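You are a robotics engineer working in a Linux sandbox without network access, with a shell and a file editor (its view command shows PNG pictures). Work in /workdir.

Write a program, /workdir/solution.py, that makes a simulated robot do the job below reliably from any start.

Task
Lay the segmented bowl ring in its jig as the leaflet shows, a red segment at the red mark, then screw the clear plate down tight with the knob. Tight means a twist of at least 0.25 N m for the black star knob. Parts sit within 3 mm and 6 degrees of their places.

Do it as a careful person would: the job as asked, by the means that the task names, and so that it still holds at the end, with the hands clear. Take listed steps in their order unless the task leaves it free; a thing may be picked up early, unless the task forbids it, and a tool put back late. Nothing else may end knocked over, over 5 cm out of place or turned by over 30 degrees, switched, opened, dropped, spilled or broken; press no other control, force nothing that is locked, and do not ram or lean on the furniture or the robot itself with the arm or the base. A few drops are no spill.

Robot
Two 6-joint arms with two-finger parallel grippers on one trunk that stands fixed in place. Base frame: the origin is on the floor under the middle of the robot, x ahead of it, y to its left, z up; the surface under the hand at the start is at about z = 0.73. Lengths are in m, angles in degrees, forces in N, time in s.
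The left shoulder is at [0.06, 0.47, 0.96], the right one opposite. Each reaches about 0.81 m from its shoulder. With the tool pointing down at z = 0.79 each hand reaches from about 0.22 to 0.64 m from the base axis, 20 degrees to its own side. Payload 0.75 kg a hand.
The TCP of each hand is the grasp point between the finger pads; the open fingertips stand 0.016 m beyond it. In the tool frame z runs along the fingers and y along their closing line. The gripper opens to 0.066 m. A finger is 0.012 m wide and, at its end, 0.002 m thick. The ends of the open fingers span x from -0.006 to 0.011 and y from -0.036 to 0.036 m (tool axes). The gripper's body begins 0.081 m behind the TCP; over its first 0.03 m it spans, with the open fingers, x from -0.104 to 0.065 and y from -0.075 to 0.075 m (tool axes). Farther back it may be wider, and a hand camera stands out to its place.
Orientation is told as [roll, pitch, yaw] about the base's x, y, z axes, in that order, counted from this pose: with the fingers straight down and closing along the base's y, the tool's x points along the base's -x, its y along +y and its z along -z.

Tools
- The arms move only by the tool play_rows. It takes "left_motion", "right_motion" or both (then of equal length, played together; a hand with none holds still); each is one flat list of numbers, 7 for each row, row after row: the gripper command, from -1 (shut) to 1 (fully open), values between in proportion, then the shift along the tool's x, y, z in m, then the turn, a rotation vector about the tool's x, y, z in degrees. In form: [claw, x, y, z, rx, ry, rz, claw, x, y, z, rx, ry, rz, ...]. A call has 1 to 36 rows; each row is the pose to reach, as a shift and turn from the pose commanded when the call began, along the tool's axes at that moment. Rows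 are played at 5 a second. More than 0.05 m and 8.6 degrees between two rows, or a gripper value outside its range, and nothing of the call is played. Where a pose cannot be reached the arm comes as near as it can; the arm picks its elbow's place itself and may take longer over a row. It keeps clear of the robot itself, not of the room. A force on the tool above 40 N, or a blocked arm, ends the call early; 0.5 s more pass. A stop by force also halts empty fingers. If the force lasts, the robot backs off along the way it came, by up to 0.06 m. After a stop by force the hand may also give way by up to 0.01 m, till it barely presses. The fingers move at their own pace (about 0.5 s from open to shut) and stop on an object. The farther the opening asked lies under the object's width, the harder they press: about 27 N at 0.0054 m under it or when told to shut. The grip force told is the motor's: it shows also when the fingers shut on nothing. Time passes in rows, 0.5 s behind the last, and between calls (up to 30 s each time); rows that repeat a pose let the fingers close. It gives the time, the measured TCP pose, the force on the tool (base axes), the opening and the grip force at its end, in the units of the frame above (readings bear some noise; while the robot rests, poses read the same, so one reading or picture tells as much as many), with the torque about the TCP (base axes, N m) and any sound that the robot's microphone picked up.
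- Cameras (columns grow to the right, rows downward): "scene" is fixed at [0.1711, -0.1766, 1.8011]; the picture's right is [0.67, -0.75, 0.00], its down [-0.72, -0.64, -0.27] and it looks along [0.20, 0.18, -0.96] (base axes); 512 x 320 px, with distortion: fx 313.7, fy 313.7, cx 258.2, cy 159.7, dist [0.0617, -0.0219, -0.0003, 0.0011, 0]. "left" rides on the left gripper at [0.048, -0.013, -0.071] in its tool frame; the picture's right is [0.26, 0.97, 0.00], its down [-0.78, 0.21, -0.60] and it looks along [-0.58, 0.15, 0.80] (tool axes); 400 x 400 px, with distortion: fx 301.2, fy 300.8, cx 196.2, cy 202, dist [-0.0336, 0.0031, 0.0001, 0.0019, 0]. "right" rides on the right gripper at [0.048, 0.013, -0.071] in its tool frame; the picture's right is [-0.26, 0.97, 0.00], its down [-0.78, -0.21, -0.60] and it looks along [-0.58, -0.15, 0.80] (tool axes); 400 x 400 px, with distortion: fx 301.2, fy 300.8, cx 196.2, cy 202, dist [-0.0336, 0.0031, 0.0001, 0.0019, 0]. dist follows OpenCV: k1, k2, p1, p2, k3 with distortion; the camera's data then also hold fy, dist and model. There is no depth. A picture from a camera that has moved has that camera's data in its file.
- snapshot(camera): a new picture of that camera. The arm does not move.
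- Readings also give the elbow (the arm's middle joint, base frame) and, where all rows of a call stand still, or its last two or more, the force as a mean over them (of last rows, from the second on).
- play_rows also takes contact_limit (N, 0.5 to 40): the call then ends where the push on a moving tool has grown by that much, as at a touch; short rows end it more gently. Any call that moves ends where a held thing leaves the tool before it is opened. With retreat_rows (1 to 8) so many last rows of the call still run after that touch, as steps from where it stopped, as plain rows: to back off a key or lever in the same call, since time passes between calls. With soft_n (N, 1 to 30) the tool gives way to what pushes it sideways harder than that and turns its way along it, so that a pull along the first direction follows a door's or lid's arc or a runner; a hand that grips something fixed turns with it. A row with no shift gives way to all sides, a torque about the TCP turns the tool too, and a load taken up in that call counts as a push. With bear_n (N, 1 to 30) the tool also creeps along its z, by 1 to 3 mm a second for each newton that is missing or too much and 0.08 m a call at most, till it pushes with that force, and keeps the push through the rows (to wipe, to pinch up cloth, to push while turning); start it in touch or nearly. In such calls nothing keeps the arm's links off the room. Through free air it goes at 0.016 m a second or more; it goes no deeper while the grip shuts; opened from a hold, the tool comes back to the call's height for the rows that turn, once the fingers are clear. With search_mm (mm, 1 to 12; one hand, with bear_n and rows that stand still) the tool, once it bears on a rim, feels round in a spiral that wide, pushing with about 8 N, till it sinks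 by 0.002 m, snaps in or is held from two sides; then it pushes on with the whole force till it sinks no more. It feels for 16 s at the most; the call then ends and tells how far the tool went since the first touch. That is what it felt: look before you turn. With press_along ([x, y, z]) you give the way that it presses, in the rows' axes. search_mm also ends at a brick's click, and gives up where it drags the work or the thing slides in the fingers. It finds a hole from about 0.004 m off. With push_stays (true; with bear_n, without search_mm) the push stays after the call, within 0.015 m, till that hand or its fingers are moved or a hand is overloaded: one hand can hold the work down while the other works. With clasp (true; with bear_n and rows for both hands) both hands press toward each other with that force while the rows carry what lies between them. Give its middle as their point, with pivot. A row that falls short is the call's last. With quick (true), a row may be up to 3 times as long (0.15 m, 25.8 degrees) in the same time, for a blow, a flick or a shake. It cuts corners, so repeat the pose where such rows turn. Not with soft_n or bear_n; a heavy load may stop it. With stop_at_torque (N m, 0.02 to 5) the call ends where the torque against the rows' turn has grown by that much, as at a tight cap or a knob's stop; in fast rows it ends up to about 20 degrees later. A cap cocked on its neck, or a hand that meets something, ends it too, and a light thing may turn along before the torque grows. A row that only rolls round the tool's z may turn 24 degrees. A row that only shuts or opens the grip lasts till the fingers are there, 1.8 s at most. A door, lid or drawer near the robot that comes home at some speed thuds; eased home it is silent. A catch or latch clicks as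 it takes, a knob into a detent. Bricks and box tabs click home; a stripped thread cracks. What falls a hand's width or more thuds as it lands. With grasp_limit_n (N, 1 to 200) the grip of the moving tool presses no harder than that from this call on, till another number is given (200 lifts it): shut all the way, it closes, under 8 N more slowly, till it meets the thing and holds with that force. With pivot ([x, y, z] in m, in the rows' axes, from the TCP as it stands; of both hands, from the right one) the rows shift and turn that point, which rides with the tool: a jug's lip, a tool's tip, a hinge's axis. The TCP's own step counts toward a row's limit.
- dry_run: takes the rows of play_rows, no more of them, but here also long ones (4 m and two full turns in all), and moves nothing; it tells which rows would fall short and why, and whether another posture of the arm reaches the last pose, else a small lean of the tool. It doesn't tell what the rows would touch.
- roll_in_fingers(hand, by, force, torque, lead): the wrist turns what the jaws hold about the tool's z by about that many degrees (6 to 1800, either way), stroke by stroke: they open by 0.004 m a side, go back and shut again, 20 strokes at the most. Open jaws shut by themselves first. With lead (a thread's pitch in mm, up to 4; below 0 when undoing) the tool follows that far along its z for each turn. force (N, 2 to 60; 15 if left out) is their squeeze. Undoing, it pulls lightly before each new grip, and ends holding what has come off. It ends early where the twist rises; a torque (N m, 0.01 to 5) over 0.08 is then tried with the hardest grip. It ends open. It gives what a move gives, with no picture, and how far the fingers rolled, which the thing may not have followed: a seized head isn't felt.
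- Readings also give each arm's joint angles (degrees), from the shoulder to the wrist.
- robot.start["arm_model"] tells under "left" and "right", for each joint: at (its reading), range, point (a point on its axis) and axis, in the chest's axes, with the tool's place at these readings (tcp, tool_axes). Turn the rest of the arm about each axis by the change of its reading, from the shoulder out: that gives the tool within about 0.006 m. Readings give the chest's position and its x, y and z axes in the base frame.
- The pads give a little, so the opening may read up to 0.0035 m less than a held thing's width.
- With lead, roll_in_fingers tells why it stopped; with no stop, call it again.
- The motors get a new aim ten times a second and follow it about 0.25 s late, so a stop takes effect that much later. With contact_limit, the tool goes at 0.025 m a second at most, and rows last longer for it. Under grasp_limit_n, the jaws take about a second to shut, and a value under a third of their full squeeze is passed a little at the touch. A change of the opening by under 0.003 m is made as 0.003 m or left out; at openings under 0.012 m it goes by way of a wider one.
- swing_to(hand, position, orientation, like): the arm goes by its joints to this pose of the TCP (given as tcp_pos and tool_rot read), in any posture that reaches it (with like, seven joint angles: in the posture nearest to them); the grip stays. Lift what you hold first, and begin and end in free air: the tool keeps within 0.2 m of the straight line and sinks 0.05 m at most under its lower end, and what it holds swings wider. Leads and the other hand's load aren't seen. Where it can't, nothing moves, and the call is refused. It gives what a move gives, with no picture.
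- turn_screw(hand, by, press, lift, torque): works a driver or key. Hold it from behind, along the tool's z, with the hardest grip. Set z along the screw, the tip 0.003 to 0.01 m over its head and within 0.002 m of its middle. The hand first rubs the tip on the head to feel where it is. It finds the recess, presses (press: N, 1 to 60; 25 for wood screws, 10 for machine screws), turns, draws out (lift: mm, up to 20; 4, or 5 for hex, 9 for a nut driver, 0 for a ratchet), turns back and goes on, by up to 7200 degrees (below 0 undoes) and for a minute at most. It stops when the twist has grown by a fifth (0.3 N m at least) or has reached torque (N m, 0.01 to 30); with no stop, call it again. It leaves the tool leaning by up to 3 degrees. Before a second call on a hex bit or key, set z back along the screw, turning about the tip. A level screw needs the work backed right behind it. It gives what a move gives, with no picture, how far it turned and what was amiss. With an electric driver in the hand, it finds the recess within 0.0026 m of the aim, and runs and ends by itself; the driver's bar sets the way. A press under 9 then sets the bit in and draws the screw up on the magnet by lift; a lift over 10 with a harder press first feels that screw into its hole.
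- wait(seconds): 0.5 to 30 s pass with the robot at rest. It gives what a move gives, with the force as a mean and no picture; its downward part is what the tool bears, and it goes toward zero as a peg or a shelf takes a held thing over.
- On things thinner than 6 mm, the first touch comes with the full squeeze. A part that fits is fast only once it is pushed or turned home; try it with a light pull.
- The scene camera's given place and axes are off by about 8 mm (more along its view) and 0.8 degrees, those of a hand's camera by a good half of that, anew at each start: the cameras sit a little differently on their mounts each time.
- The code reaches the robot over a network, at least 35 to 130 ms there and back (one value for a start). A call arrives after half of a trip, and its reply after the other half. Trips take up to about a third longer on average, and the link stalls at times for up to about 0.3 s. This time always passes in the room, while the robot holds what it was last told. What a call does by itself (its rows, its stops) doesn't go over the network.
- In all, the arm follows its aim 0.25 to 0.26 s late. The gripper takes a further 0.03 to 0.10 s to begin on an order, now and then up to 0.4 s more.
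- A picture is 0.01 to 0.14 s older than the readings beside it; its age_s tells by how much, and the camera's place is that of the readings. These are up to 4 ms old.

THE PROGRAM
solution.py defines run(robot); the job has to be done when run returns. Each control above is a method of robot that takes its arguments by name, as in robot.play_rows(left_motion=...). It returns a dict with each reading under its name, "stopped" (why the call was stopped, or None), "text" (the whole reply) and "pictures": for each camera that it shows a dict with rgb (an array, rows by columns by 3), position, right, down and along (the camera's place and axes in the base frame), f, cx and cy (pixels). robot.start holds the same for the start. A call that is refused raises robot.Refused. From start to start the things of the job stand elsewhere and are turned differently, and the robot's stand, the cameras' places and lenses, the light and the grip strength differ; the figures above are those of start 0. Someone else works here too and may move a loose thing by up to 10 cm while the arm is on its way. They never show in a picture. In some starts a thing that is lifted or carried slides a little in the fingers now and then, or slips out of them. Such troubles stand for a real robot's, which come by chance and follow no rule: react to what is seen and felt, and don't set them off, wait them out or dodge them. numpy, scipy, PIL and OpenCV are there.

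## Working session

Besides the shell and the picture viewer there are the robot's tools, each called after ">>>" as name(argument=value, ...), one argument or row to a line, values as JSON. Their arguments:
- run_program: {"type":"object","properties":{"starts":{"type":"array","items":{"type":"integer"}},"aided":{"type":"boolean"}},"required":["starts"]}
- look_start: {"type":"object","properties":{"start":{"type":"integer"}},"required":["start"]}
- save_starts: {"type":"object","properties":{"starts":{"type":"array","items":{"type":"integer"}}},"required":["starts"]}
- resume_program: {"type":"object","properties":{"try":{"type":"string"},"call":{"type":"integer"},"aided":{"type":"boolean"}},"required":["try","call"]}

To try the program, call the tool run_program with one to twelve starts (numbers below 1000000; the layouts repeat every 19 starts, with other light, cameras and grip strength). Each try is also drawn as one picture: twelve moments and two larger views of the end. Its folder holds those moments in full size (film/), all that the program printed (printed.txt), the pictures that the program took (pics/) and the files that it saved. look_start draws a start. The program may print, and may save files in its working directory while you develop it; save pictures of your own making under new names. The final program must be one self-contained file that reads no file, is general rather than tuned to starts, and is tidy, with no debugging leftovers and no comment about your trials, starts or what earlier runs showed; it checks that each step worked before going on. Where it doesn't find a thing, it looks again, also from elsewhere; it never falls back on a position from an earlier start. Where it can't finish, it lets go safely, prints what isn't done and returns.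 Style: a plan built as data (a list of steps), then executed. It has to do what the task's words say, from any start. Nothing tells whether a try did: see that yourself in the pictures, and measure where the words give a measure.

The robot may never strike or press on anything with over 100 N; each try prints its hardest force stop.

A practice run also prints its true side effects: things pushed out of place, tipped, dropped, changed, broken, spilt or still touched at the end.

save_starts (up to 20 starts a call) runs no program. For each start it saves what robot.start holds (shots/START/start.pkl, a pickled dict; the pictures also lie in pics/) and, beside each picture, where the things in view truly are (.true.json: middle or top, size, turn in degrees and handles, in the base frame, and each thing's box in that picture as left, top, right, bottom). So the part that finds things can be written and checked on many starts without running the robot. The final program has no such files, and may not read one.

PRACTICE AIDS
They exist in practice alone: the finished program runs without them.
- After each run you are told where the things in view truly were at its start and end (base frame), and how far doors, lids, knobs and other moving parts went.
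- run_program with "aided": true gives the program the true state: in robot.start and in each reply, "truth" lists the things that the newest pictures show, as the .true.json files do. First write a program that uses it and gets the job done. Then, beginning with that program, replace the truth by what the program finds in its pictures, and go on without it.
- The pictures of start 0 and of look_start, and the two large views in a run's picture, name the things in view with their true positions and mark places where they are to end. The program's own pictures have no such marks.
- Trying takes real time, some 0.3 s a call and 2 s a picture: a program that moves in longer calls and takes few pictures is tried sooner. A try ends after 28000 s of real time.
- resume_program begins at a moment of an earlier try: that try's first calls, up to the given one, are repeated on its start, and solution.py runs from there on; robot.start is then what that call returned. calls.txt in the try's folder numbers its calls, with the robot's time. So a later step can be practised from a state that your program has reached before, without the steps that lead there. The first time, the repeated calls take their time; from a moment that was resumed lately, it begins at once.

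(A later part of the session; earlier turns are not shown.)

```bash
cd /workdir && cat src/60_*.py
```

```text
# ---------------------------------------------------------------- choosing grasps

REGRASP_COST = 3.0


@dataclass(eq=False)
class Grasp:
    """The tool's pose in a thing's frame, the thing's width there, and how wide the fingers come."""
    tool: np.ndarray
    width: float
    opening: float
    cost: float

    @property
    def stance(self):
        """What stays the same when the grasp is turned about the vertical."""
        return *self.tool[2].round(4), self.opening


def lean_cost(lean):
    """The tool leans toward the side away from its camera when lean is positive; that keeps the view."""
    return (lean / (25 * DEG if lean > 0 else 15 * DEG)) ** 2


def leaning(lean, depth, ahead=0.0):
    """The tool's pose with its fingertips' lower corner at the height depth, closing along y."""
    return shift(-ahead, 0, depth + 5 * MM * abs(np.sin(lean))) @ turn(1, lean) @ DOWN @ shift(*-FINGERTIP)


def segment_grasps(depth, opening, cost):
    """Across the parallel faces, with the tool leaning along them."""
    return [Grasp(turn(2, yaw) @ leaning(lean, depth, 8 * MM * lean / (40 * DEG)), SEG_WIDTH - MM, opening, cost + lean_cost(lean))
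            for yaw, lean in product((0, np.pi), np.arange(-25, 41, 5) * DEG)]


def end_grasps(depth, cost):
    """Across a segment's slanted ends; good enough to move it to a better place."""
    return [Grasp(turn(2, yaw) @ leaning(lean, depth), 34.5 * MM, 48 * MM, cost + lean_cost(lean))
            for yaw, lean in product((np.pi / 2, -np.pi / 2), np.arange(-25, 36, 5) * DEG)]


def round_grasps(depth, step, opening, cost):
    """Across the plate's hub or the knob's head."""
    return [Grasp(turn(2, np.pi / 2 + yaw) @ leaning(lean, depth), 37 * MM, opening, cost + 3 * lean_cost(lean))
            for yaw, lean in product(np.arange(0, 360, step) * DEG, np.arange(-20, 36, 5) * DEG)]


LAYING_GRASPS = segment_grasps(-2 * MM, 40 * MM, 0) + segment_grasps(-2 * MM, 33 * MM, 0.8)
GRASPS = {UPRIGHT: LAYING_GRASPS + segment_grasps(5.6 * MM, 33 * MM, 3) + end_grasps(-3 * MM, 4) + end_grasps(5.6 * MM, 7),
          FLAT_PLATE: round_grasps(7.5 * MM, 20, 56 * MM, 0),
          STANDING_KNOB: round_grasps(11 * MM, 36, 56 * MM, 0) + round_grasps(16.6 * MM, 36, 48 * MM, 3)}


def aligned(frame, like, period):
    """The frame of a thing that repeats every period, turned to be nearest to like."""
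    angle = heading(like) - heading(frame)
    return frame @ turn(2, angle - wrap(angle, period)) if period < np.pi else frame


def can_grasp(arm, frame, grasp, clearance):
    tool = frame @ grasp.tool
    return arm.reaches(tool) and clearance(carry(tool, hand_points(grasp.opening))) > 1.2 * MM


def can_take(arm, thing, grasp, clearance):
    """As can_grasp, but not in a way that has failed twice on this thing."""
    alike = [arm is other and np.linalg.norm(gap(grasp.tool, tried.tool)[:3]) < 12 * DEG for other, tried in thing.failures]
    return grasp in GRASPS[thing.model] and sum(alike) < 2 and can_grasp(arm, thing.frame, grasp, clearance)


def direct_pick(bench, things, wanted, dearest):
    """The cheapest (arm, thing, grasp) that takes one of things in one of the wanted ways, or None."""
    clearances = {thing: bench.terrain(2 * MM, thing) for thing in things}
    return next(((arm, thing, grasp) for (cost, arm, grasp), thing in product(wanted, things)
                 if cost <= dearest and can_take(arm, thing, grasp, clearances[thing])), None)


def staging(bench, things, arms, wanted, dearest):
    """(arm, thing, grasp, frame) that sets one of things down where it can be taken in a wanted way, or None."""
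    ways = list({(arm, grasp.stance): (arm, grasp) for cost, arm, grasp in wanted if cost <= dearest}.values())
    yaws, plans = np.arange(0, 360, 18) * DEG, []
    for thing in things:
        near, wide = bench.terrain(2 * MM, thing), bench.terrain(10 * MM, thing)
        takes = sorted(((arm, grasp) for arm, grasp in product(arms, GRASPS[thing.model])
                        if can_take(arm, thing, grasp, near)), key=lambda take: take[1].cost)
        for spot in bench.free_spots(thing.place, thing.model.radius, thing) if takes else []:
            frames = {yaw: shift(*spot, 0) @ turn(2, yaw) @ thing.model.rest for yaw in yaws}
            good = [yaw for yaw in yaws if any(
                all(can_grasp(arm, frames[yaw] @ slack, grasp, wide) for slack in SLACK) for arm, grasp in ways)]
            good = [yaw for yaw in yaws if any(abs(wrap(yaw - other, thing.model.period)) < DEG for other in good)]
            plan = next(((arm, thing, grasp, frames[yaw]) for (arm, grasp), yaw in product(takes, good)
                         if can_grasp(arm, frames[yaw], grasp, wide)), None)
            if plan:
                plans.append((plan[2].cost + 3 * np.linalg.norm(spot - thing.place[:2]), plan))
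                break
    return min(plans, key=lambda plan: plan[0])[1] if plans else None


def set_aside(bench, arm):
    """A free place near the hand where it can stand the thing that it holds."""
    model, clearance = arm.thing.model, bench.terrain(10 * MM)
    grasp = Grasp(inverse(arm.in_hand), arm.opening, round(arm.opening + 14 * MM, 3), 0)
    yaws = sorted(np.arange(-180, 180, 20) * DEG, key=abs) + heading(arm.tool @ arm.in_hand @ inverse(model.rest))
    for spot, yaw in product(bench.free_spots(arm.tool[:3, 3], model.radius), yaws):
        frame = shift(*spot, 0) @ turn(2, yaw) @ model.rest
        if can_grasp(arm, frame, grasp, clearance):
            return frame
    raise Trouble(f"there is no place to put the {arm.thing.kind} part down")


SLACK = [np.eye(4), shift(5 * MM, 5 * MM, 0) @ turn(2, 5 * DEG), shift(-5 * MM, -5 * MM, 0) @ turn(2, -5 * DEG),
         shift(5 * MM, -5 * MM, 0), shift(-5 * MM, 5 * MM, 0)]


def seat(slot, tilt, skew):
    """Pose of a segment in its slot, tilted toward the stud about its inner bottom edge and skewed along the ring."""
    edge = shift(0, SEG_WIDTH / 2, -SEG_HEIGHT / 2)
    return (slot_pose(slot) @ edge @ shift(0, -4 * MM * np.tan(tilt), 0) @ turn(0, -tilt) @ inverse(edge)
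            @ turn(1, skew))


def entry_offset(slot, tilt):
    """How far outward a segment comes down; one that goes between two others is then wedged inward."""
    return -slot_pose(slot)[:3, 1] * (6 * MM + 13 * MM * np.tan(tilt)) * (slot % 2)


def seating(arm, tool, slot, clearance, skews=(0,), spare=0):
    """(tilt, tool pose) that comes nearest to laying a segment flat with the tool so placed on it, or None."""
    points = hand_points(SEG_WIDTH + 11 * MM)
    points = points[points[:, 2] < -8 * MM]
    for tilt, skew in sorted(product(np.arange(0, 23, 2) * DEG, skews), key=lambda way: way[0] + 3 * abs(way[1])):
        target = seat(slot, tilt, skew) @ tool
        if (arm.reaches(target, spare) and arm.reaches(shift(*entry_offset(slot, tilt) / 2) @ target, spare)
                and clearance(carry(target, points)) > 1.5 * MM):
            return tilt, target
    return None


def ways_to_lay(bench, arms, slot):
    """(cost, arm, grasp) for each way to bring a segment into a slot, the cheapest first."""
    ways, clearance = [], bench.terrain(4 * MM)
    for arm, grasp in product(arms, LAYING_GRASPS):
        found = seating(arm, grasp.tool, slot, clearance)
        if found:
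            tilt, target = found
            stretch = max(arm.cal.joints(target)[1] - 62 * DEG, 0) / (8 * DEG)
            ways.append((grasp.cost * (1.5 if slot % 2 else 1) + tilt / (2.5 * DEG) + stretch, arm, grasp))
    return sorted(ways, key=lambda way: way[0])


def on_stud(height, yaw):
    return shift(0, 0, height) @ turn(2, yaw)


def sweep(arm, tool, height, spare):
    """The longest clockwise run of headings through which an arm can turn a thing on the stud."""
    yaws = np.arange(0, -720, -4) * DEG
    reached = np.tile([arm.reaches(on_stud(height, yaw) @ tool, spare) for yaw in yaws[:90]], 2)
    run = max((list(run) for fine, run in groupby(range(180), reached.__getitem__) if fine), key=len, default=[])
    surplus = max(len(run) - 55, 0) // 2
    return yaws[run[surplus:len(run) - surplus]]


def ways_to_centre(arms, model, height):
    """(cost, arm, grasp) for each way to bring the plate or the knob onto the stud, the cheapest first."""
    stances = {grasp.stance: grasp.tool for grasp in GRASPS[model]}
    fine = {(arm, stance) for arm, stance in product(arms, stances) if len(sweep(arm, stances[stance], height, -SPARE)) > 8}
    ways = [(grasp.cost, arm, grasp) for arm, grasp in product(arms, GRASPS[model]) if (arm, grasp.stance) in fine]
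    return sorted(ways, key=lambda way: way[0])


def way_to_screw(arms):
    """(arm, tool's pose on the knob, headings of a stroke): long strokes with little lean."""
    ways = []
    for arm, lean in product(arms, np.arange(-35, 36, 5) * DEG):
        tool = leaning(lean, 11 * MM, FINGERTIP[0])
        yaws = sweep(arm, tool, KNOB_END, -SPARE)
        if len(yaws) > 8:
            ways.append((np.ptp(yaws) - 5 * abs(lean), arm, tool, yaws))
    if not ways:
        raise Trouble("no arm can turn the knob")
    return max(ways, key=lambda way: way[0])[1:]
```

```bash
cd /workdir && cat src/70_*.py
```

```text
# ---------------------------------------------------------------- the job

LOOKOUTS = [(-0.13, 0.09), (-0.11, 0.33), (0.08, 0.29), (-0.02, 0.2), (0.0, 0.45), (0.2, 0.33), (-0.2, 0.0)]


class Job:
    def __init__(self, robot):
        self.bench = Bench()
        self.arms = [Arm(robot, side, self.bench) for side in ("right", "left")]

    def other(self, arm):
        return self.arms[arm is self.arms[0]]

    def look_at(self, arm, point, distance, choose=None):
        """A picture of point from the steepest vantage that is near at hand, or None if there is none."""
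        def plain(q, slant):
            return slant + 0.1 * abs(q - arm.q).max()

        vantages = list(arm.vantages(np.r_[point, 0][:3], distance))
        if not vantages:
            return None
        self.other(arm).park()
        arm.travel(min(vantages, key=lambda vantage: (choose or plain)(*vantage))[0])
        return arm.look()

    def find_jig(self):
        """Find the jig roughly: from where the hands are, else from a row of other places."""
        places = [None] + [(x, y) for x in (0, -0.12) for y in (0, -0.18, 0.18)]
        for place, arm in product(places, self.arms):
            view = arm.look() if place is None else self.look_at(arm, place, 0.3)
            if view:
                frame, score, marked = spot_jig(view, (0, 0), 0.36, 0)
                fit = fit_body(view, jig_edges, frame, spread(4 * DEG, 20 * MM), (12, 8, 6, 4, 3, 2))
                if score > 0.4 and marked and fit.hits > 120 and fit.share > 0.7:
                    jig = arm.cal.jig @ frame
                    for each in self.arms:
                        each.cal = Calibration(each.side, each.cal.told_mount, jig)
                    return
        raise Trouble("the jig was not found")

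    def calibrate(self, side):
        """Look at the jig from varied postures till the arm's errors are known."""
        arm, tried = self.arms[side == "left"], []

        def novel(q, slant):
            apart = min((np.linalg.norm((q - old) * [2, 1, 1, 1.5, 1.5, 0.5]) for old in tried), default=0)
            return 0.5 * slant + 3 * max(slant - 40 * DEG, 0) - apart

        for distance in (0.28, 0.22, 0.26, 0.2) * 3:
            view = self.look_at(arm, (0, 0, RIM_TOP), distance, novel)
            if view is None:
                continue
            tried.append(arm.q)
            in_tool = View(view.picture, arm.cal.told_mount)
            fingers = fit_body(in_tool, finger_edges(arm.opening), arm.cal.told_mount @ inverse(arm.cal.mount),
                               spread(0.5 * DEG, 5 * MM), (30, 20, 10, 5, 3, 2))
            if fingers.share > 0.7:
                arm.cal.add_fingers(fingers)
            guess, _, marked = spot_jig(view, (0, 0), 0.16, 0)
            guess = guess if marked else shift(*guess[:3, 3])
            fit = fit_body(view, jig_edges, guess, spread(4 * DEG, 20 * MM), (12, 8, 6, 4, 3, 2))
            if fit.hits > 120 and fit.share > 0.7 and abs(heading(fit.frame)) < 14 * DEG:
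                arm.cal.add_sighting(arm.q, fit, view.frame)
                arm.cal.solve()
            if len(arm.cal.sightings) >= 7:
                return
        if len(arm.cal.sightings) < 4:
            raise Trouble(f"the {arm.side} arm could not be calibrated")

    def inspect(self, arm, point, distance=0.3, models=(UPRIGHT, FLAT_PLATE, STANDING_KNOB)):
        view = self.look_at(arm, point, distance)
        if view:
            if arm.bench_hue is None:
                arm.bench_hue = view.bench_hue = bench_hue(view)
            self.bench.mark_bare(view)
            self.bench.take_stock(view, point, 0.22, models)

    def survey(self, side):
        for x, y in LOOKOUTS[:3]:
            self.inspect(self.arms[side == "left"], (x, y if side == "left" else -y))

    def search(self, kind):
        """Loose parts of a kind; if none is known, look over the bench till one shows."""
        points = [(x, y * side) for x, y in LOOKOUTS for side in (-1, 1)]
        for distance, point in product((0.3, 0.22), points):
            if self.bench.loose(kind):
                break
            self.inspect(self.nearest_arm(point), point, distance)
        if not self.bench.loose(kind):
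            raise Trouble(f"no loose {kind} part was found")
        return self.bench.loose(kind)

    def nearest_arm(self, point):
        return min(self.arms, key=lambda arm: np.linalg.norm(carry(arm.cal.jig, np.r_[point, 0][:3]) - SHOULDERS[arm.side]))

    # ------------------------------------------------------------ taking and letting go

    def pick(self, arm, thing, grasp):
        """Take a loose thing and lift it."""
        thing.failures.append((arm, grasp))
        self.other(arm).park()
        arm.jaws = WIDE_OPEN
        arm.travel(arm.offset_joints(arm.cal.joints(thing.frame @ grasp.tool), UP * 45 * MM))
        view, believed = arm.look(), thing.frame
        if thing not in self.bench.take_stock(view, thing.place, 0.13, [thing.model]):
            self.bench.things = [other for other in self.bench.things if other is not thing]
            self.inspect(arm, thing.place[:2])
            raise Trouble(f"the {thing.kind} part was not where it had been")
        thing.frame = aligned(thing.frame, believed, thing.model.period)
        target = thing.frame @ grasp.tool
        if np.linalg.norm(thing.place - believed[:3, 3]) > 12 * MM or not arm.reaches(target, SPARE / 2):
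            raise Trouble(f"the {thing.kind} part lies otherwise than it seemed")
        arm.jaws = grasp.opening
        arm.glide(target, UP * 30 * MM)
        arm.glide(target, UP * 19 * MM)
        arm.glide(target, UP * 0, free=False)
        if arm.tool[2, 3] - target[2, 3] > 4.5 * MM:
            raise Trouble(f"the fingers did not get down beside the {thing.kind} part")
        arm.grip(SHUT)
        centred = grasp.tool.copy()
        centred[:3, 3] += centred[:3, :3] @ (carry(inverse(target), arm.tool[:3, 3]) * [1, 0, 1])
        arm.thing, arm.in_hand, thing.state = thing, inverse(centred), "held"
        if abs(arm.opening - grasp.width) > 3.5 * MM:
            self.let_go(arm, grasp.opening, "loose")
            raise Trouble(f"the {thing.kind} part did not come between the fingers as it should")
        arm.rise(32 * MM)
        self.check_hold(arm, arm.look())
        thing.failures.clear()

    def check_hold(self, arm, view):
        """Measure how the held thing lies between the fingers. Tells whether it could be made out."""
        if arm.opening < 12 * MM:
            raise Trouble(f"the {arm.thing.kind} part slipped out")
        in_tool = View(view.picture, arm.cal.mount)
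        fingers = [Solid(corners) for corners in both_fingers(FINGER, arm.opening + MM)]
        down = np.r_[0, 0, 0, -arm.tool[2, :3]] * [1, 1, 1, 1, 0, 1]
        pinched = spread((0.5 * DEG, 0, 0.5 * DEG), (0, 0.3 * MM, 0))
        sliding = spread((0, 1.2 * DEG, 0), (1.2 * MM, 0, MM)) + np.outer(down, down) * (2 * MM) ** 2
        best = None
        for slid, looseness in [(0, 1), (3 * MM, 2), (6 * MM, 4), (0, 16)]:
            fit = fit_body(in_tool, arm.thing.model.edges_of, nudged(arm.in_hand, down * slid),
                           pinched + sliding * looseness, (11, 8, 6, 6), fingers)
            best = fit if best is None or fit.share > best.share + 0.15 else best
            if best.share > 0.7:
                break
        if best.share > 0.5:
            arm.in_hand = best.frame
        return best.share > 0.5

    def let_go(self, arm, opening, state):
        thing = arm.thing
        thing.frame, thing.state = arm.tool @ arm.in_hand, state
        arm.thing = None
        arm.grip(opening)
        arm.rise(38 * MM)

    def put_down(self, arm, frame):
        """Stand the held thing on the bench at frame."""
        thing, opening = arm.thing, min(arm.opening + 14 * MM, WIDE_OPEN)
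        arm.travel(arm.offset_joints(arm.cal.joints(frame @ inverse(arm.in_hand)), UP * 38 * MM))
        self.check_hold(arm, arm.look())
        arm.glide(frame @ inverse(arm.in_hand), UP * 10 * MM)
        arm.glide(frame @ inverse(arm.in_hand), UP * -MM, free=False)
        self.let_go(arm, opening, "loose")
        thing.frame = frame

    def fetch(self, kind, wanted):
        """Get a part of a kind into a hand by one of the wanted (cost, arm, grasp); returns that arm.

        Where no part lies so that it can be taken that way, one is first set down so that it can.
        """
        if not wanted:
            raise Trouble(f"no arm reaches the place of the {kind} part")
        cheapest = wanted[0][0]
        for _ in range(3):
            things = self.search(kind)
            plan = (direct_pick(self.bench, things, wanted, cheapest + REGRASP_COST)
                    or staging(self.bench, things, self.arms, wanted, cheapest + 0.7)
                    or direct_pick(self.bench, things, wanted, np.inf)
                    or staging(self.bench, things, self.arms, wanted, cheapest + REGRASP_COST + 0.1)
                    or staging(self.bench, things, self.arms, wanted, np.inf))
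            if plan is None:
                raise Trouble(f"no {kind} part can be grasped")
            arm, thing, grasp, *stopover = plan
            self.pick(arm, thing, grasp)
            if not stopover:
                return arm
            self.put_down(arm, *stopover)
        raise Trouble(f"the {kind} part could not be brought within reach")

    def sight_jig(self, arm, view):
        """Where the jig shows in a close picture; the arm's calibration learns from it too."""
        blockers = [STUD, *self.bench.blockers()]
        if arm.thing:
            blockers += [solid.at(arm.tool @ arm.in_hand) for solid in arm.thing.model.shape[-1:]]
        fit = fit_body(view, jig_edges, np.eye(4), spread(0.5 * DEG, 2 * MM), (7, 5, 3, 2), blockers)
        if fit.hits > 40 and fit.share > 0.6:
            arm.cal.add_sighting(arm.q, fit, view.frame)
            arm.cal.solve()
            view.frame = arm.tool @ arm.cal.mount
            fit = fit_body(view, jig_edges, np.eye(4), spread(0.12 * DEG, 0.6 * MM), (3, 2), blockers)
            return fit.frame
        return np.eye(4)

    # ------------------------------------------------------------ the ring

    def lay(self, colour, slot):
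        """Put a segment of that colour into its slot."""
        arm = self.fetch(colour, ways_to_lay(self.bench, self.arms, slot))
        thing = arm.thing
        if not any(self.insert(arm, slot) for _ in range(3)):
            raise Trouble(f"the {colour} segment does not go into its slot")
        self.let_go(arm, SEG_WIDTH + 11 * MM, "fitted")
        arm.grip(55 * MM)
        view = arm.look()
        thing.frame = slot_pose(slot)
        jig = self.sight_jig(arm, view)
        fit = fit_body(view, segment_edges, jig @ slot_pose(slot), spread(2 * DEG, 2 * MM), (12, 8, 5, 3, 3), self.bench.blockers(thing))
        debug("   seated", fit.hits, round(fit.share, 2), gap(inverse(jig @ slot_pose(slot)) @ fit.frame, np.eye(4)) / np.r_[[DEG] * 3, [MM] * 3])

    def insert(self, arm, slot):
        """Lower the held segment into its slot. Tells whether it got to the bottom."""
        def approach():
            found = seating(arm, inverse(arm.in_hand), slot, clearance, np.arange(-4, 5, 2) * DEG, SPARE / 2)
            if found is None:
                raise Trouble(f"the {arm.thing.kind} segment cannot be laid as it is held")
            return *found, entry_offset(slot, found[0])

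        outward, sideways, clearance = -slot_pose(slot)[:3, 1], slot_pose(slot)[:3, 0], self.bench.terrain(2 * MM)
        tilt, target, entry = approach()
        arm.travel(arm.offset_joints(arm.cal.joints(target), entry + UP * 34 * MM))
        view = arm.look()
        if not self.check_hold(arm, view):
            raise Trouble(f"the {arm.thing.kind} segment cannot be made out between the fingers")
        jig = self.sight_jig(arm, view)
        tilt, target, entry = approach()
        target = jig @ target
        arm.glide(target, entry + UP * 26 * MM)
        arm.glide(target, entry + UP * 9 * MM, free=not slot % 2)
        wedged = outward * max(SEG_HEIGHT * np.sin(tilt) - 2.3 * MM, 0) * (slot % 2)
        if slot % 2:
            arm.glide(target, wedged + UP * 8 * MM, free=False)
        arm.glide(target, wedged, UP * -MM, free=False)
        debug(f"slot {slot} {arm.side} tilt {tilt / DEG:.0f} left", gap(arm.tool, target)[3:] / MM)
        for size in (1.5 * MM, 3 * MM):
            if arm.tool[2, 3] - target[2, 3] > 2.8 * MM:
                arm.glide(target, *(way * size - UP * MM for way in (-outward, sideways, outward, -sideways, -outward, 0)), free=False)
                debug("  wiggled", gap(arm.tool, target)[3:] / MM)
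        down = arm.tool[2, 3] - target[2, 3] < 2.8 * MM
        if not down:
            arm.rise(30 * MM)
        return down

    # ------------------------------------------------------------ the clamp

    def onto_stud(self, arm, depth, end, share):
        """Set the held thing level on the stud, that deep, from where it is to go down to the height end.

        Its heading lies that share of the way along the arm's sweep. Returns the rest of the sweep.
        """
        thing, yaws = arm.thing, sweep(arm, inverse(arm.in_hand), end, 0)
        if len(yaws) < 4:
            raise Trouble(f"the {thing.kind} cannot be brought to the stud as it is held")
        yaws = yaws[round(share * len(yaws)):]
        frame = on_stud(STUD_TOP - depth, yaws[0])
        arm.travel(arm.offset_joints(arm.cal.joints(frame @ inverse(arm.in_hand)), UP * (depth + 26 * MM)))
        for lift in (18 * MM, 11 * MM):
            arm.glide(frame @ inverse(arm.in_hand), UP * (depth + lift))
            view = arm.look()
            if not self.check_hold(arm, view):
                raise Trouble(f"the {thing.kind} cannot be made out between the fingers")
            jig = self.sight_jig(arm, view)
        target = jig @ frame @ inverse(arm.in_hand)
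        for lift in (7 * MM, 4 * MM):
            arm.glide(target, UP * (depth + lift))
        debug("over", gap(arm.tool, target)[3:] / MM - UP * depth / MM)
        for size in (0, 1.5 * MM, 3 * MM):
            circle = star(size, 0, 0, 8)[:8 if size else 0]
            arm.glide(target, *(circle - UP * 3 * MM), UP * -3 * MM, free=False)
            view = arm.look()
            self.check_hold(arm, view)
            miss = gap(inverse(self.sight_jig(arm, view)) @ arm.tool @ arm.in_hand, frame)[3:]
            debug("in", gap(arm.tool, target)[3:] / MM, miss / MM)
            if np.linalg.norm(miss[:2]) < 2.2 * MM and miss[2] < 0.62 * depth:
                thing.frame, thing.state, arm.thing = frame, "fitted", None
                return yaws
        raise Trouble(f"the {thing.kind} does not go onto the stud")

    def lay_plate(self):
        """Thread the plate on the stud and lower it. Where it sticks, letting go of it sets it straight."""
        arm = self.fetch("plate", ways_to_centre(self.arms, FLAT_PLATE, RING_TOP))
        plate = arm.thing
        plate.frame = on_stud(RING_TOP, self.onto_stud(arm, 7 * MM, RING_TOP, 0.5)[0])
        for _ in range(4):
            arm.grip(SHUT)
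            for lift in np.arange((arm.tool @ arm.in_hand)[2, 3] - RING_TOP - 6 * MM, -7 * MM, -6 * MM).clip(-MM):
                arm.move(raised(plate.frame, lift) @ inverse(arm.in_hand), free=False)
                debug("lower", round(lift / MM), gap(arm.tool @ arm.in_hand, raised(plate.frame, lift)) / np.r_[[DEG] * 3, [MM] * 3])
                if (arm.tool @ arm.in_hand)[2, 3] > RING_TOP + lift + 7 * MM:
                    break
            arm.grip(56 * MM)
            fit = fit_body(arm.look(), plate_edges, plate.frame, spread(0.3 * DEG, 2 * MM), (9, 6, 4))
            debug("plate", fit.share, fit.frame[:3, 3] / MM)
            if fit.share > 0.55 and abs(fit.frame[2, 3] - RING_TOP) < 3.5 * MM:
                return arm.rise(38 * MM)
        raise Trouble("the plate does not come down on the ring")

    def stroke(self, arm, knob, tool, yaws):
        """Turn the gripped knob through the headings, feeling the twist after each step. Tells whether it is tight."""
        yaw, twist = yaws[0], 0.0
        while yaw > yaws[-1] + DEG and twist < TIGHT:
            far_up = knob.place[2] > KNOB_END + 2.5 * MM
            step = min((3 if twist > 0.12 else 30 if far_up else 10) * DEG, yaw - yaws[-1])
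            between = np.linspace(yaw, yaw - step, int(step / (6 * DEG)) + 2)[1:]
            arm.follow([arm.cal.joints(on_stud(knob.place[2] - 2 * MM * far_up, angle) @ tool) for angle in between], free=False)
            yaw, twist = yaw - step, arm.twist
            knob.frame = on_stud(max(knob.place[2] - PITCH * step / (2 * np.pi), KNOB_END), 0)
            (print if twist >= TIGHT else debug)("twist %.2f at %.0f" % (twist, (yaws[0] - yaw) / DEG), (arm.tool @ inverse(tool))[:3, 3] / MM, round(knob.place[2] / MM, 1), arm.opening)
            if twist >= TIGHT and far_up:
                raise Trouble("the knob jams before it is down")
        return twist >= TIGHT

    def start_knob(self):
        """Set the knob on the stud and give it its first turn."""
        arm = self.fetch("knob", ways_to_centre(self.arms, STANDING_KNOB, KNOB_START))
        knob = arm.thing
        yaws = self.onto_stud(arm, STUD_TOP - KNOB_START, KNOB_START, 0.1)
        self.stroke(arm, knob, inverse(arm.in_hand), yaws[:-1])
        arm.grip(56 * MM)
        arm.rise(38 * MM)

    def screw_down(self):
        """Turn the knob stroke by stroke till it is tight."""
        arm, tool, yaws = way_to_screw(self.arms)
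        debug("screw", arm.side, np.arccos(-tool[2, 2]) / DEG, np.ptp(yaws) / DEG)
        knob = self.bench.fitted("knob")[0]
        self.other(arm).park()
        arm.jaws = 56 * MM
        target = on_stud(knob.place[2], yaws[0]) @ tool
        arm.travel(arm.offset_joints(arm.cal.joints(target), UP * 32 * MM))
        self.sight_jig(arm, arm.look())
        for lift in (18 * MM, 4 * MM, 0):
            arm.glide(target, UP * lift)
        for _ in range(int(10 * 2 * np.pi / np.ptp(yaws))):
            arm.grip(SHUT)
            if abs(arm.opening - 2 * KNOB_RADIUS) > 4 * MM:
                raise Trouble("the knob is not between the fingers")
            tight = self.stroke(arm, knob, tool, yaws)
            arm.grip(52 * MM)
            if tight:
                return arm.rise(35 * MM)
            arm.follow([arm.cal.joints(on_stud(knob.place[2], yaw) @ tool) for yaw in yaws[::2][::-1]], free=False)
        raise Trouble("the knob does not get tight")

    # ------------------------------------------------------------ getting out of trouble

    def recover(self):
        """Lift the hands out of touch and empty them."""
        for arm in self.arms:
            if arm.jaws == SHUT:
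                arm.grip(SHUT if arm.thing else min(arm.opening + 14 * MM, WIDE_OPEN))
            if arm.cal.sightings and carry(arm.tool, FINGERTIP)[2] < 0.09:
                arm.rise(40 * MM)
            if arm.thing:
                if arm.opening < 12 * MM:
                    print("LOST", arm.thing.kind)
                    self.bench.things.remove(arm.thing)
                    arm.thing = None
                    arm.grip(WIDE_OPEN)
                    self.look_at(arm, (0, 0), 0.25)
                else:
                    self.put_down(arm, set_aside(self.bench, arm))

    def withdraw(self):
        self.recover()
        for arm in self.arms:
            arm.park()

    def attempt(self, action, *arguments):
        """Carry out one step; after trouble, get clear and try it anew."""
        for count in range(TRIES):
            try:
                if count:
                    self.recover()
                return action(self, *arguments)
            except Trouble as trouble:
                print("Trying again:", trouble)
        raise Trouble("too many tries failed")


TRIES = 6
PLAN = [
    ("find the jig", Job.find_jig),
    *[step for side in ("right", "left") for step in [(f"calibrate the {side} arm", Job.calibrate, side),
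                                                      (f"survey the {side} half of the bench", Job.survey, side)]],
    *[(f"lay a {colour} segment in slot {slot}", Job.lay, colour, slot)
      for colour, slots in [("red", (0, 4, 8)), ("dark", (6, 2, 10)), ("pale", (7, 5, 9, 3, 11, 1))] for slot in slots],
    ("lay the plate on the ring", Job.lay_plate),
    ("start the knob on the stud", Job.start_knob),
    ("screw the knob down tight", Job.screw_down),
]


def run(robot):
    job = Job(robot)
    for index, (title, *step) in enumerate(PLAN):
        try:
            job.attempt(*step)
        except Trouble as trouble:
            print(f"Gave up ({trouble}). Not done:", "; ".join(title for title, *_ in PLAN[index:]))
            break
    try:
        job.attempt(Job.withdraw)
    except Trouble as trouble:
        print("The hands could not be withdrawn:", trouble)
```

```bash
cd /workdir && cat dev/logger.py dev/resume.py dev/e12.py dev/ed.py dev/lv.py; cat dev/t22.py
```

```text
# ================= DEV LOGGER =================
import pickle as _pk, sys as _sys, traceback as _tb, time as _time
LOG=[]; _N=[0]; _T=[0.]
def _who(k=2,n=4):
    f=_sys._getframe(k); o=[]
    while f and len(o)<n:
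        if not f.f_code.co_name.startswith(('_','<')): o.append(f.f_code.co_name)
        f=f.f_back
    return '<'.join(o)
def note(kind,**k): LOG.append(dict(kind=kind,n=_N[0],t=_T[0],**k))
class _Proxy:
    def __init__(s,r): s._r=r; s.start=r.start; s.Refused=r.Refused
    def __getattr__(s,name):
        def _call(**k):
            r=getattr(s._r,name)(**k); _N[0]+=1; _T[0]=r.get('t',_T[0])
            d={a:b for a,b in r.items() if a not in('pictures','text','truth')}
            d['pictures']={c:{a:b for a,b in p.items() if a!='rgb'} for c,p in r.get('pictures',{}).items()}
            if name=='snapshot': d['truth']=r.get('truth')
            note('call',name=name,args=k,r=d,who=_who(2,6)); return r
        return _call
_look0=Arm.look
def _look(s):
    v=_look0(s); v.n=_N[0]
    note('look',arm=s.side,who=_who(),frame=v.frame,tool=s.tool,q=s.q,opening=s.opening,hue=s.bench_hue,cal=s.cal.values.copy(),mount=s.cal.mount,pic=LOG[-1]['r']['pictures'][s.side],truth=LOG[-1]['r']['truth'],
         things=[(t.kind,t.frame.copy(),t.state) for t in s.bench.things],in_hand=s.in_hand if s.thing else None)
    return v
Arm.look=_look
_follow0=Arm.follow
def _follow(s,path,*a,**k):
    q0=s.q; r='exc'
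    try: r=_follow0(s,path,*a,**k)
    finally: note('follow',arm=s.side,who=_who(),q0=q0,goal=path[-1],q=s.q,command=s.command,lag=s.lag.copy(),stop=r,miss=gap(s.tool@shift(*FINGERTIP),s.cal.tool(path[-1])@shift(*FINGERTIP)),tool=s.tool)
    return r
Arm.follow=_follow
_fit0=fit_body
def fit_body(view,edges_of,guess,prior,reaches,blockers=()):
    f=_fit0(view,edges_of,guess,prior,reaches,blockers); w=_who()
    if not w.startswith('find_') or f.share>0.5:
        note('fit',who=w,view=getattr(view,'n',0),vframe=view.frame,body=getattr(edges_of,'__qualname__','').split('.')[0],guess=guess,prior=prior,reaches=reaches,frame=f.frame,cov=f.covariance,hits=f.hits,share=f.share,pts=(lambda X:view.project(X[view.shows(X,blockers)]).astype(np.float32))(carry(f.frame,edges_of(carry(inverse(f.frame),view.eye))[0])))
    return f
_print0=print
def print(*a,**k):
    note('print',text=' '.join(map(str,a))); _print0(f'[{_N[0]}]',*a,**k)
def debug(*a): note('print',text=' '.join(map(str,a)))
import io as _io, zlib as _zl
def _shared():
    d={k:v for k,v in globals().items() if isinstance(v,(type,Model)) and getattr(v,'__module__',None) in (Job.__module__,None) and not k.startswith('_')}
    return d
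class _Pk(_pk.Pickler):
    def persistent_id(s,o):
        if isinstance(o,_Proxy): return 'robot'
        if isinstance(o,Grasp): return 'grasp'
        if isinstance(o,(type,Model)): return next((k for k,v in _shared().items() if v is o),None)
def _dump(job):
    b=_io.BytesIO(); grid=job.bench.grid; job.bench.grid=None
    try: _Pk(b,2).dump(job.__dict__)
    finally: job.bench.grid=grid
    return _zl.compress(b.getvalue())
def _restore(job,data,robot):
    class U(_pk.Unpickler):
        def persistent_load(s,k): return robot if k=='robot' else LAYING_GRASPS[0] if k=='grasp' else globals()[k]
    job.__dict__.update(U(_io.BytesIO(_zl.decompress(data))).load()); job.bench.grid=Bench().grid
_attempt0=Job.attempt
def _attempt(s,action,*a):
    try: note('step',name=action.__name__,args=a,state=_dump(s))
    except Exception as e: _print0('no checkpoint',e)
    return _attempt0(s,action,*a)
Job.attempt=_attempt
if 'RESUME' in globals():
    def _init(s,robot):
        _restore(s,RESUME[0],robot)
        for a in s.arms:
            o=RESUME[3].get(a.side)
            if o:
                a.read(robot.start); a.in_step=True
                for k in ('command','lag'):
                    if k in o: setattr(a,k,np.array(o[k]))
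                if 'jaws' in o: a.jaws=o['jaws']
                if 'cal' in o: a.cal.adopt(np.array(o['cal']))
    Job.__init__=_init
    PLAN=PLAN[next(i for i,p in enumerate(PLAN) if (p[1].__name__,tuple(p[2:]))==RESUME[1]):]; _N[0]=RESUME[2]
_run0=run
def run(robot):
    np.set_printoptions(suppress=True,linewidth=200,precision=2); t0=_time.process_time()
    try: _run0(_Proxy(robot))
    except Exception: _print0(_tb.format_exc()[-1200:])
    finally:
        _print0('calls',_N[0],'t',_T[0],'cpu',round(_time.process_time()-t0))
        _pk.dump(dict(start={a:b for a,b in robot.start.items() if a!='pictures'},log=LOG),open('log.pkl','wb'))
# resume.py RUN step-substring|callnumber [as-step-name|-] [extra dev files] : builds solution.py for resume_program
import sys,pickle,glob,subprocess
d=sorted(glob.glob(f'/workdir/runs/{sys.argv[1]}*'))[-1]; L=pickle.load(open(d+'/log.pkl','rb'))
over={}
if sys.argv[2].isdigit():
    n=int(sys.argv[2]); e=[e for e in L['log'] if e['kind']=='step' and e['n']<=n][-1]
    for f in L['log']:
        if e['n']<f['n']<=n:
            if f['kind']=='follow': over.setdefault(f['arm'],{}).update(command=f['command'].tolist(),lag=f['lag'].tolist())
            if f['kind']=='look': over.setdefault(f['arm'],{}).update(cal=f['cal'].tolist())
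            if f['kind']=='call' and f['name']=='play_rows':
                for s in ('left','right'):
                    if s+'_motion' in f['args']: over.setdefault(s,{}).update(jaws=(f['args'][s+'_motion'][-7]+1)*0.033)
else:
    e=[e for e in L['log'] if e['kind']=='step' and sys.argv[2] in f"{e['name']}{e['args']}"][0]; n=e['n']
name=(sys.argv[3],()) if len(sys.argv)>3 and sys.argv[3]!='-' else (e['name'],e['args'])
open('/workdir/dev/state.py','w').write(f"\nRESUME=({e['state']!r},{name!r},{n},{over!r})\n")
subprocess.run(['/workdir/build.sh',*sys.argv[4:],'dev/state.py']); print(d.split('/')[-1],'call',n)
def lay_plate(self):
    rng=np.random.default_rng(0); arm=self.arms[1]
    for k in range(40):
        try:
            if not arm.thing:
                plan=direct_pick(self.bench,self.search('plate'),ways_to_centre(self.arms,FLAT_PLATE,RING_TOP),np.inf); arm,thing,grasp=plan
                if k==0: frame=thing.frame
                before=inverse(grasp.tool); self.pick(arm,thing,grasp)
                debug('lifted',k,gap(arm.in_hand,before)/np.r_[[DEG]*3,[MM]*3])
            self.put_down(arm,frame)
        except Trouble as e:
            print(k,str(e)[:130],arm.opening)
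            try: self.recover()
            except Trouble as e: print('rec',e)
    raise SystemError
Job.lay_plate=lay_plate
PLAN=[(t,lay_plate if f.__name__=='lay_plate' else f,*a) for t,f,*a in PLAN]
import os
os.chdir('/workdir')
F={'geo':'src/10_geometry.py','vis':'src/20_vision.py','kin':'src/30_kinematics.py','bench':'src/40_bench.py','arm':'src/50_arm.py','plan':'src/60_planning.py','job':'src/70_job.py'}
def sub(path, old, new, count=1):
    path=F.get(path,path); s=open(path).read(); assert s.count(old)>=1, (path, old[:60]); open(path,'w').write(s.replace(old,new,count))
def between(path, a, b, new):
    path=F.get(path,path); s=open(path).read(); i=s.index(a); j=s.index(b,i) if b else len(s); open(path,'w').write(s[:i]+new+s[j:])
# log viewer: lv.py RUN [from to] [-p n,n,.. | -p who-substring] [-s scale]
import pickle,sys,glob,os
os.chdir('/workdir/dev')
exec(''.join(open(f).read() for f in sorted(glob.glob('../src/*.py'))))
from sheet import sheet,label
np.set_printoptions(suppress=True,linewidth=220,precision=1)
U=np.array([DEG]*3+[MM]*3)
def rundir(r): return sorted(glob.glob(f'../runs/{r}*'))[-1] if not r.startswith('s') else sorted(glob.glob(f'../runs/*_start{r[1:]}'))[-1]
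def load(r):
    d=rundir(r); L=pickle.load(open(d+'/log.pkl','rb')); L['dir']=d
    files=sorted((f for f in glob.glob(d+'/pics/*.png') if not os.path.basename(f).startswith('000')),key=lambda f:int(os.path.basename(f).split('_')[0]))
    looks=[e for e in L['log'] if e['kind']=='look']
    for e,f in zip(looks,files[-len(looks):] if looks else []): e['file']=f
    L['looks']={e['n']:e for e in looks}; return L
def getview(e,frame=None):
    v=View(dict(e['pic'],rgb=cv2.imread(e['file'])[:,:,::-1]),e['frame'],e['hue']); v.cover_fingers(e['tool'],e['opening'],4); return v
def image(v,sc=1.5): return cv2.resize(np.clip(255*(v.rgb/255)**0.7,0,255).astype(np.uint8),None,fx=sc,fy=sc,interpolation=cv2.INTER_CUBIC)
def dots(im,px,sc,col=(255,0,255),r=11):
    for u in px: cv2.circle(im,tuple(np.round(((u+.5)*sc-.5)*16).astype(int)),r,col,-1,cv2.LINE_AA,4)
    return im
def show(L,ns,sc=1.0,cols=4,out='a.png',marks=True):
    ims=[]
    for n in ns:
        e=L['looks'][n]; im=image(getview(e),sc)
        for f in L['log']:
            if marks and f['kind']=='fit' and f['n']==n: dots(im,f['pts'],sc,(255,0,255) if f['share']>0.66 else (0,255,255))
        ims.append(label(im,f"{n} {e['arm'][0]} {e['who'][:34]}"))
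    sheet(ims,min(cols,len(ims)),out)
def line(e):
    k=e['kind']
    if k=='follow': return f"{e['arm'][0]} {e['who'][:38]:38} at {carry(e['tool'],FINGERTIP)/MM} miss {e['miss']/U} {e['stop'] or ''}"
    if k=='fit' and not e['who'].startswith('find_'): return f"  fit {e['body']} {e['who'][:25]} {e['hits']} {e['share']:.2f} d {gap(e['frame'],e['guess'])/U}"
    if k=='look': return f"{e['arm'][0]} LOOK {e['who']} open {e['opening']*1e3:.1f}"
    if k=='print': return 'PRINT '+e['text']
    if k=='call' and e['name'] not in('snapshot','play_rows'): return 'CALL '+e['name']+' '+str(e['r'].get('stopped'))
if __name__=='__main__':
    a=sys.argv[1:]; L=load(a[0]); opt={a[i]:a[i+1] for i in range(len(a)-1) if a[i] in('-p','-s','-c','-g','-m')}
    nums=[int(x) for x in a[1:3] if x.isdigit()] if len(a)>2 and a[1].isdigit() else []
    lo,hi=nums if len(nums)==2 else (0,10**9)
    if '-p' in opt:
        p=opt['-p']; ns=[int(x) for x in p.split(',')] if p[0].isdigit() else [n for n,e in L['looks'].items() if (p=='all' or p in e['who']) and lo<=n<=hi]
        show(L,ns,float(opt.get('-s',1)),int(opt.get('-c',4)),marks='-m' not in opt); print(ns)
    else:
        for e in L['log']:
            t=line(e)
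            if t and lo<=e['n']<=hi and opt.get('-g','') in t: print(e['n'],t)
JX=[465,415,465,515,465,415,515,515,465,465,415,515,415,515,515,515,465,465,515]; JY=[-50,-50,-100,0,-50,-50,-100,0,50,-150,-100,-50,-100,0,0,-150,-150,0,-100]
def truejig(L):
    st=int(L['dir'].split('start')[-1])%19; return shift(JX[st]*MM,JY[st]*MM,0.73)
def job_at(L,sub):
    import io,zlib
    e=[e for e in L['log'] if e['kind']=='step' and sub in f"{e['name']}{e['args']}"][0]
    class U(pickle.Unpickler):
        def persistent_load(s,k): return None if k=='robot' else LAYING_GRASPS[0] if k=='grasp' else globals()[k]
    job=Job.__new__(Job); job.__dict__.update(U(io.BytesIO(zlib.decompress(e['state']))).load()); job.bench.grid=Bench().grid; return job
from lv import *
import pickle
def old_edges(eye): return segment_edges(eye)
def make(inner,lim):
    def edges(eye):
        C=SEGMENT.corners; fac={}
        for face in SEGMENT_FACES:
            f=unit(np.cross(C[face[1]]-C[face[0]],C[face[2]]-C[face[1]]))@unit(eye-C[face[0]])
            for p in loop(face): fac.setdefault(tuple(sorted(p)),[]).append(f)
        pairs=[p for p,f in fac.items() if (min(f)<0<max(f) or min(f)>inner) and abs(unit(C[p[0]]-C[p[1]])@unit(eye))<lim]
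        return edge_set((*along(C[np.array(pairs)],13),ANY))
    return edges
cases=[]
for d in sorted(glob.glob('../runs/02[56]*')):
    L=load(os.path.basename(d)); seen=set()
    for e in L['log']:
        if e['kind']=='fit' and e['who'].startswith('check_hold<pick') and e['body']=='segment_edges' and e['n'] not in seen:
            seen.add(e['n']); lk=L['looks'][e['n']]; cases.append((lk,e['guess']))
print(len(cases))
V=[(View(getview(lk).picture,lk['mount']),lk,g) for lk,g in cases]
for name,ed in [('old',old_edges),('.12 1',make(.12,1.1)),('.12 .93',make(.12,.93)),('.2 .93',make(.2,.93)),('.2 .85',make(.2,.85)),('.3 .9',make(.3,.9))]:
    A=[]
    for v,lk,g in V:
        fingers=[Solid(c) for c in both_fingers(FINGER,lk['opening']+MM)]
        down=np.r_[0,0,0,-lk['tool'][2,:3]]*[1,1,1,1,0,1]
        pinched=spread((.5*DEG,0,.5*DEG),(0,.3*MM,0)); sl=spread((0,1.2*DEG,0),(1.2*MM,0,MM))+np.outer(down,down)*(2*MM)**2
        f=fit_body(v,ed,g,pinched+sl,(11,8,6,6),fingers); f2=fit_body(v,ed,g,pinched+16*sl,(11,8,6,6),fingers)
        A.append([f.share,f.hits,*(gap(f.frame,g)/U)[[1,3,4,5]],f2.share,*(gap(f2.frame,g)/U)[[1,3,4,5]]])
    A=np.array(A); np.set_printoptions(precision=2)
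    print(f'{name:8}','<.7: %d <.5: %d minhits %d'%((A[:,0]<.7).sum(),(A[:,0]<.5).sum(),A[:,1].min()),A.mean(0),A.std(0))
```

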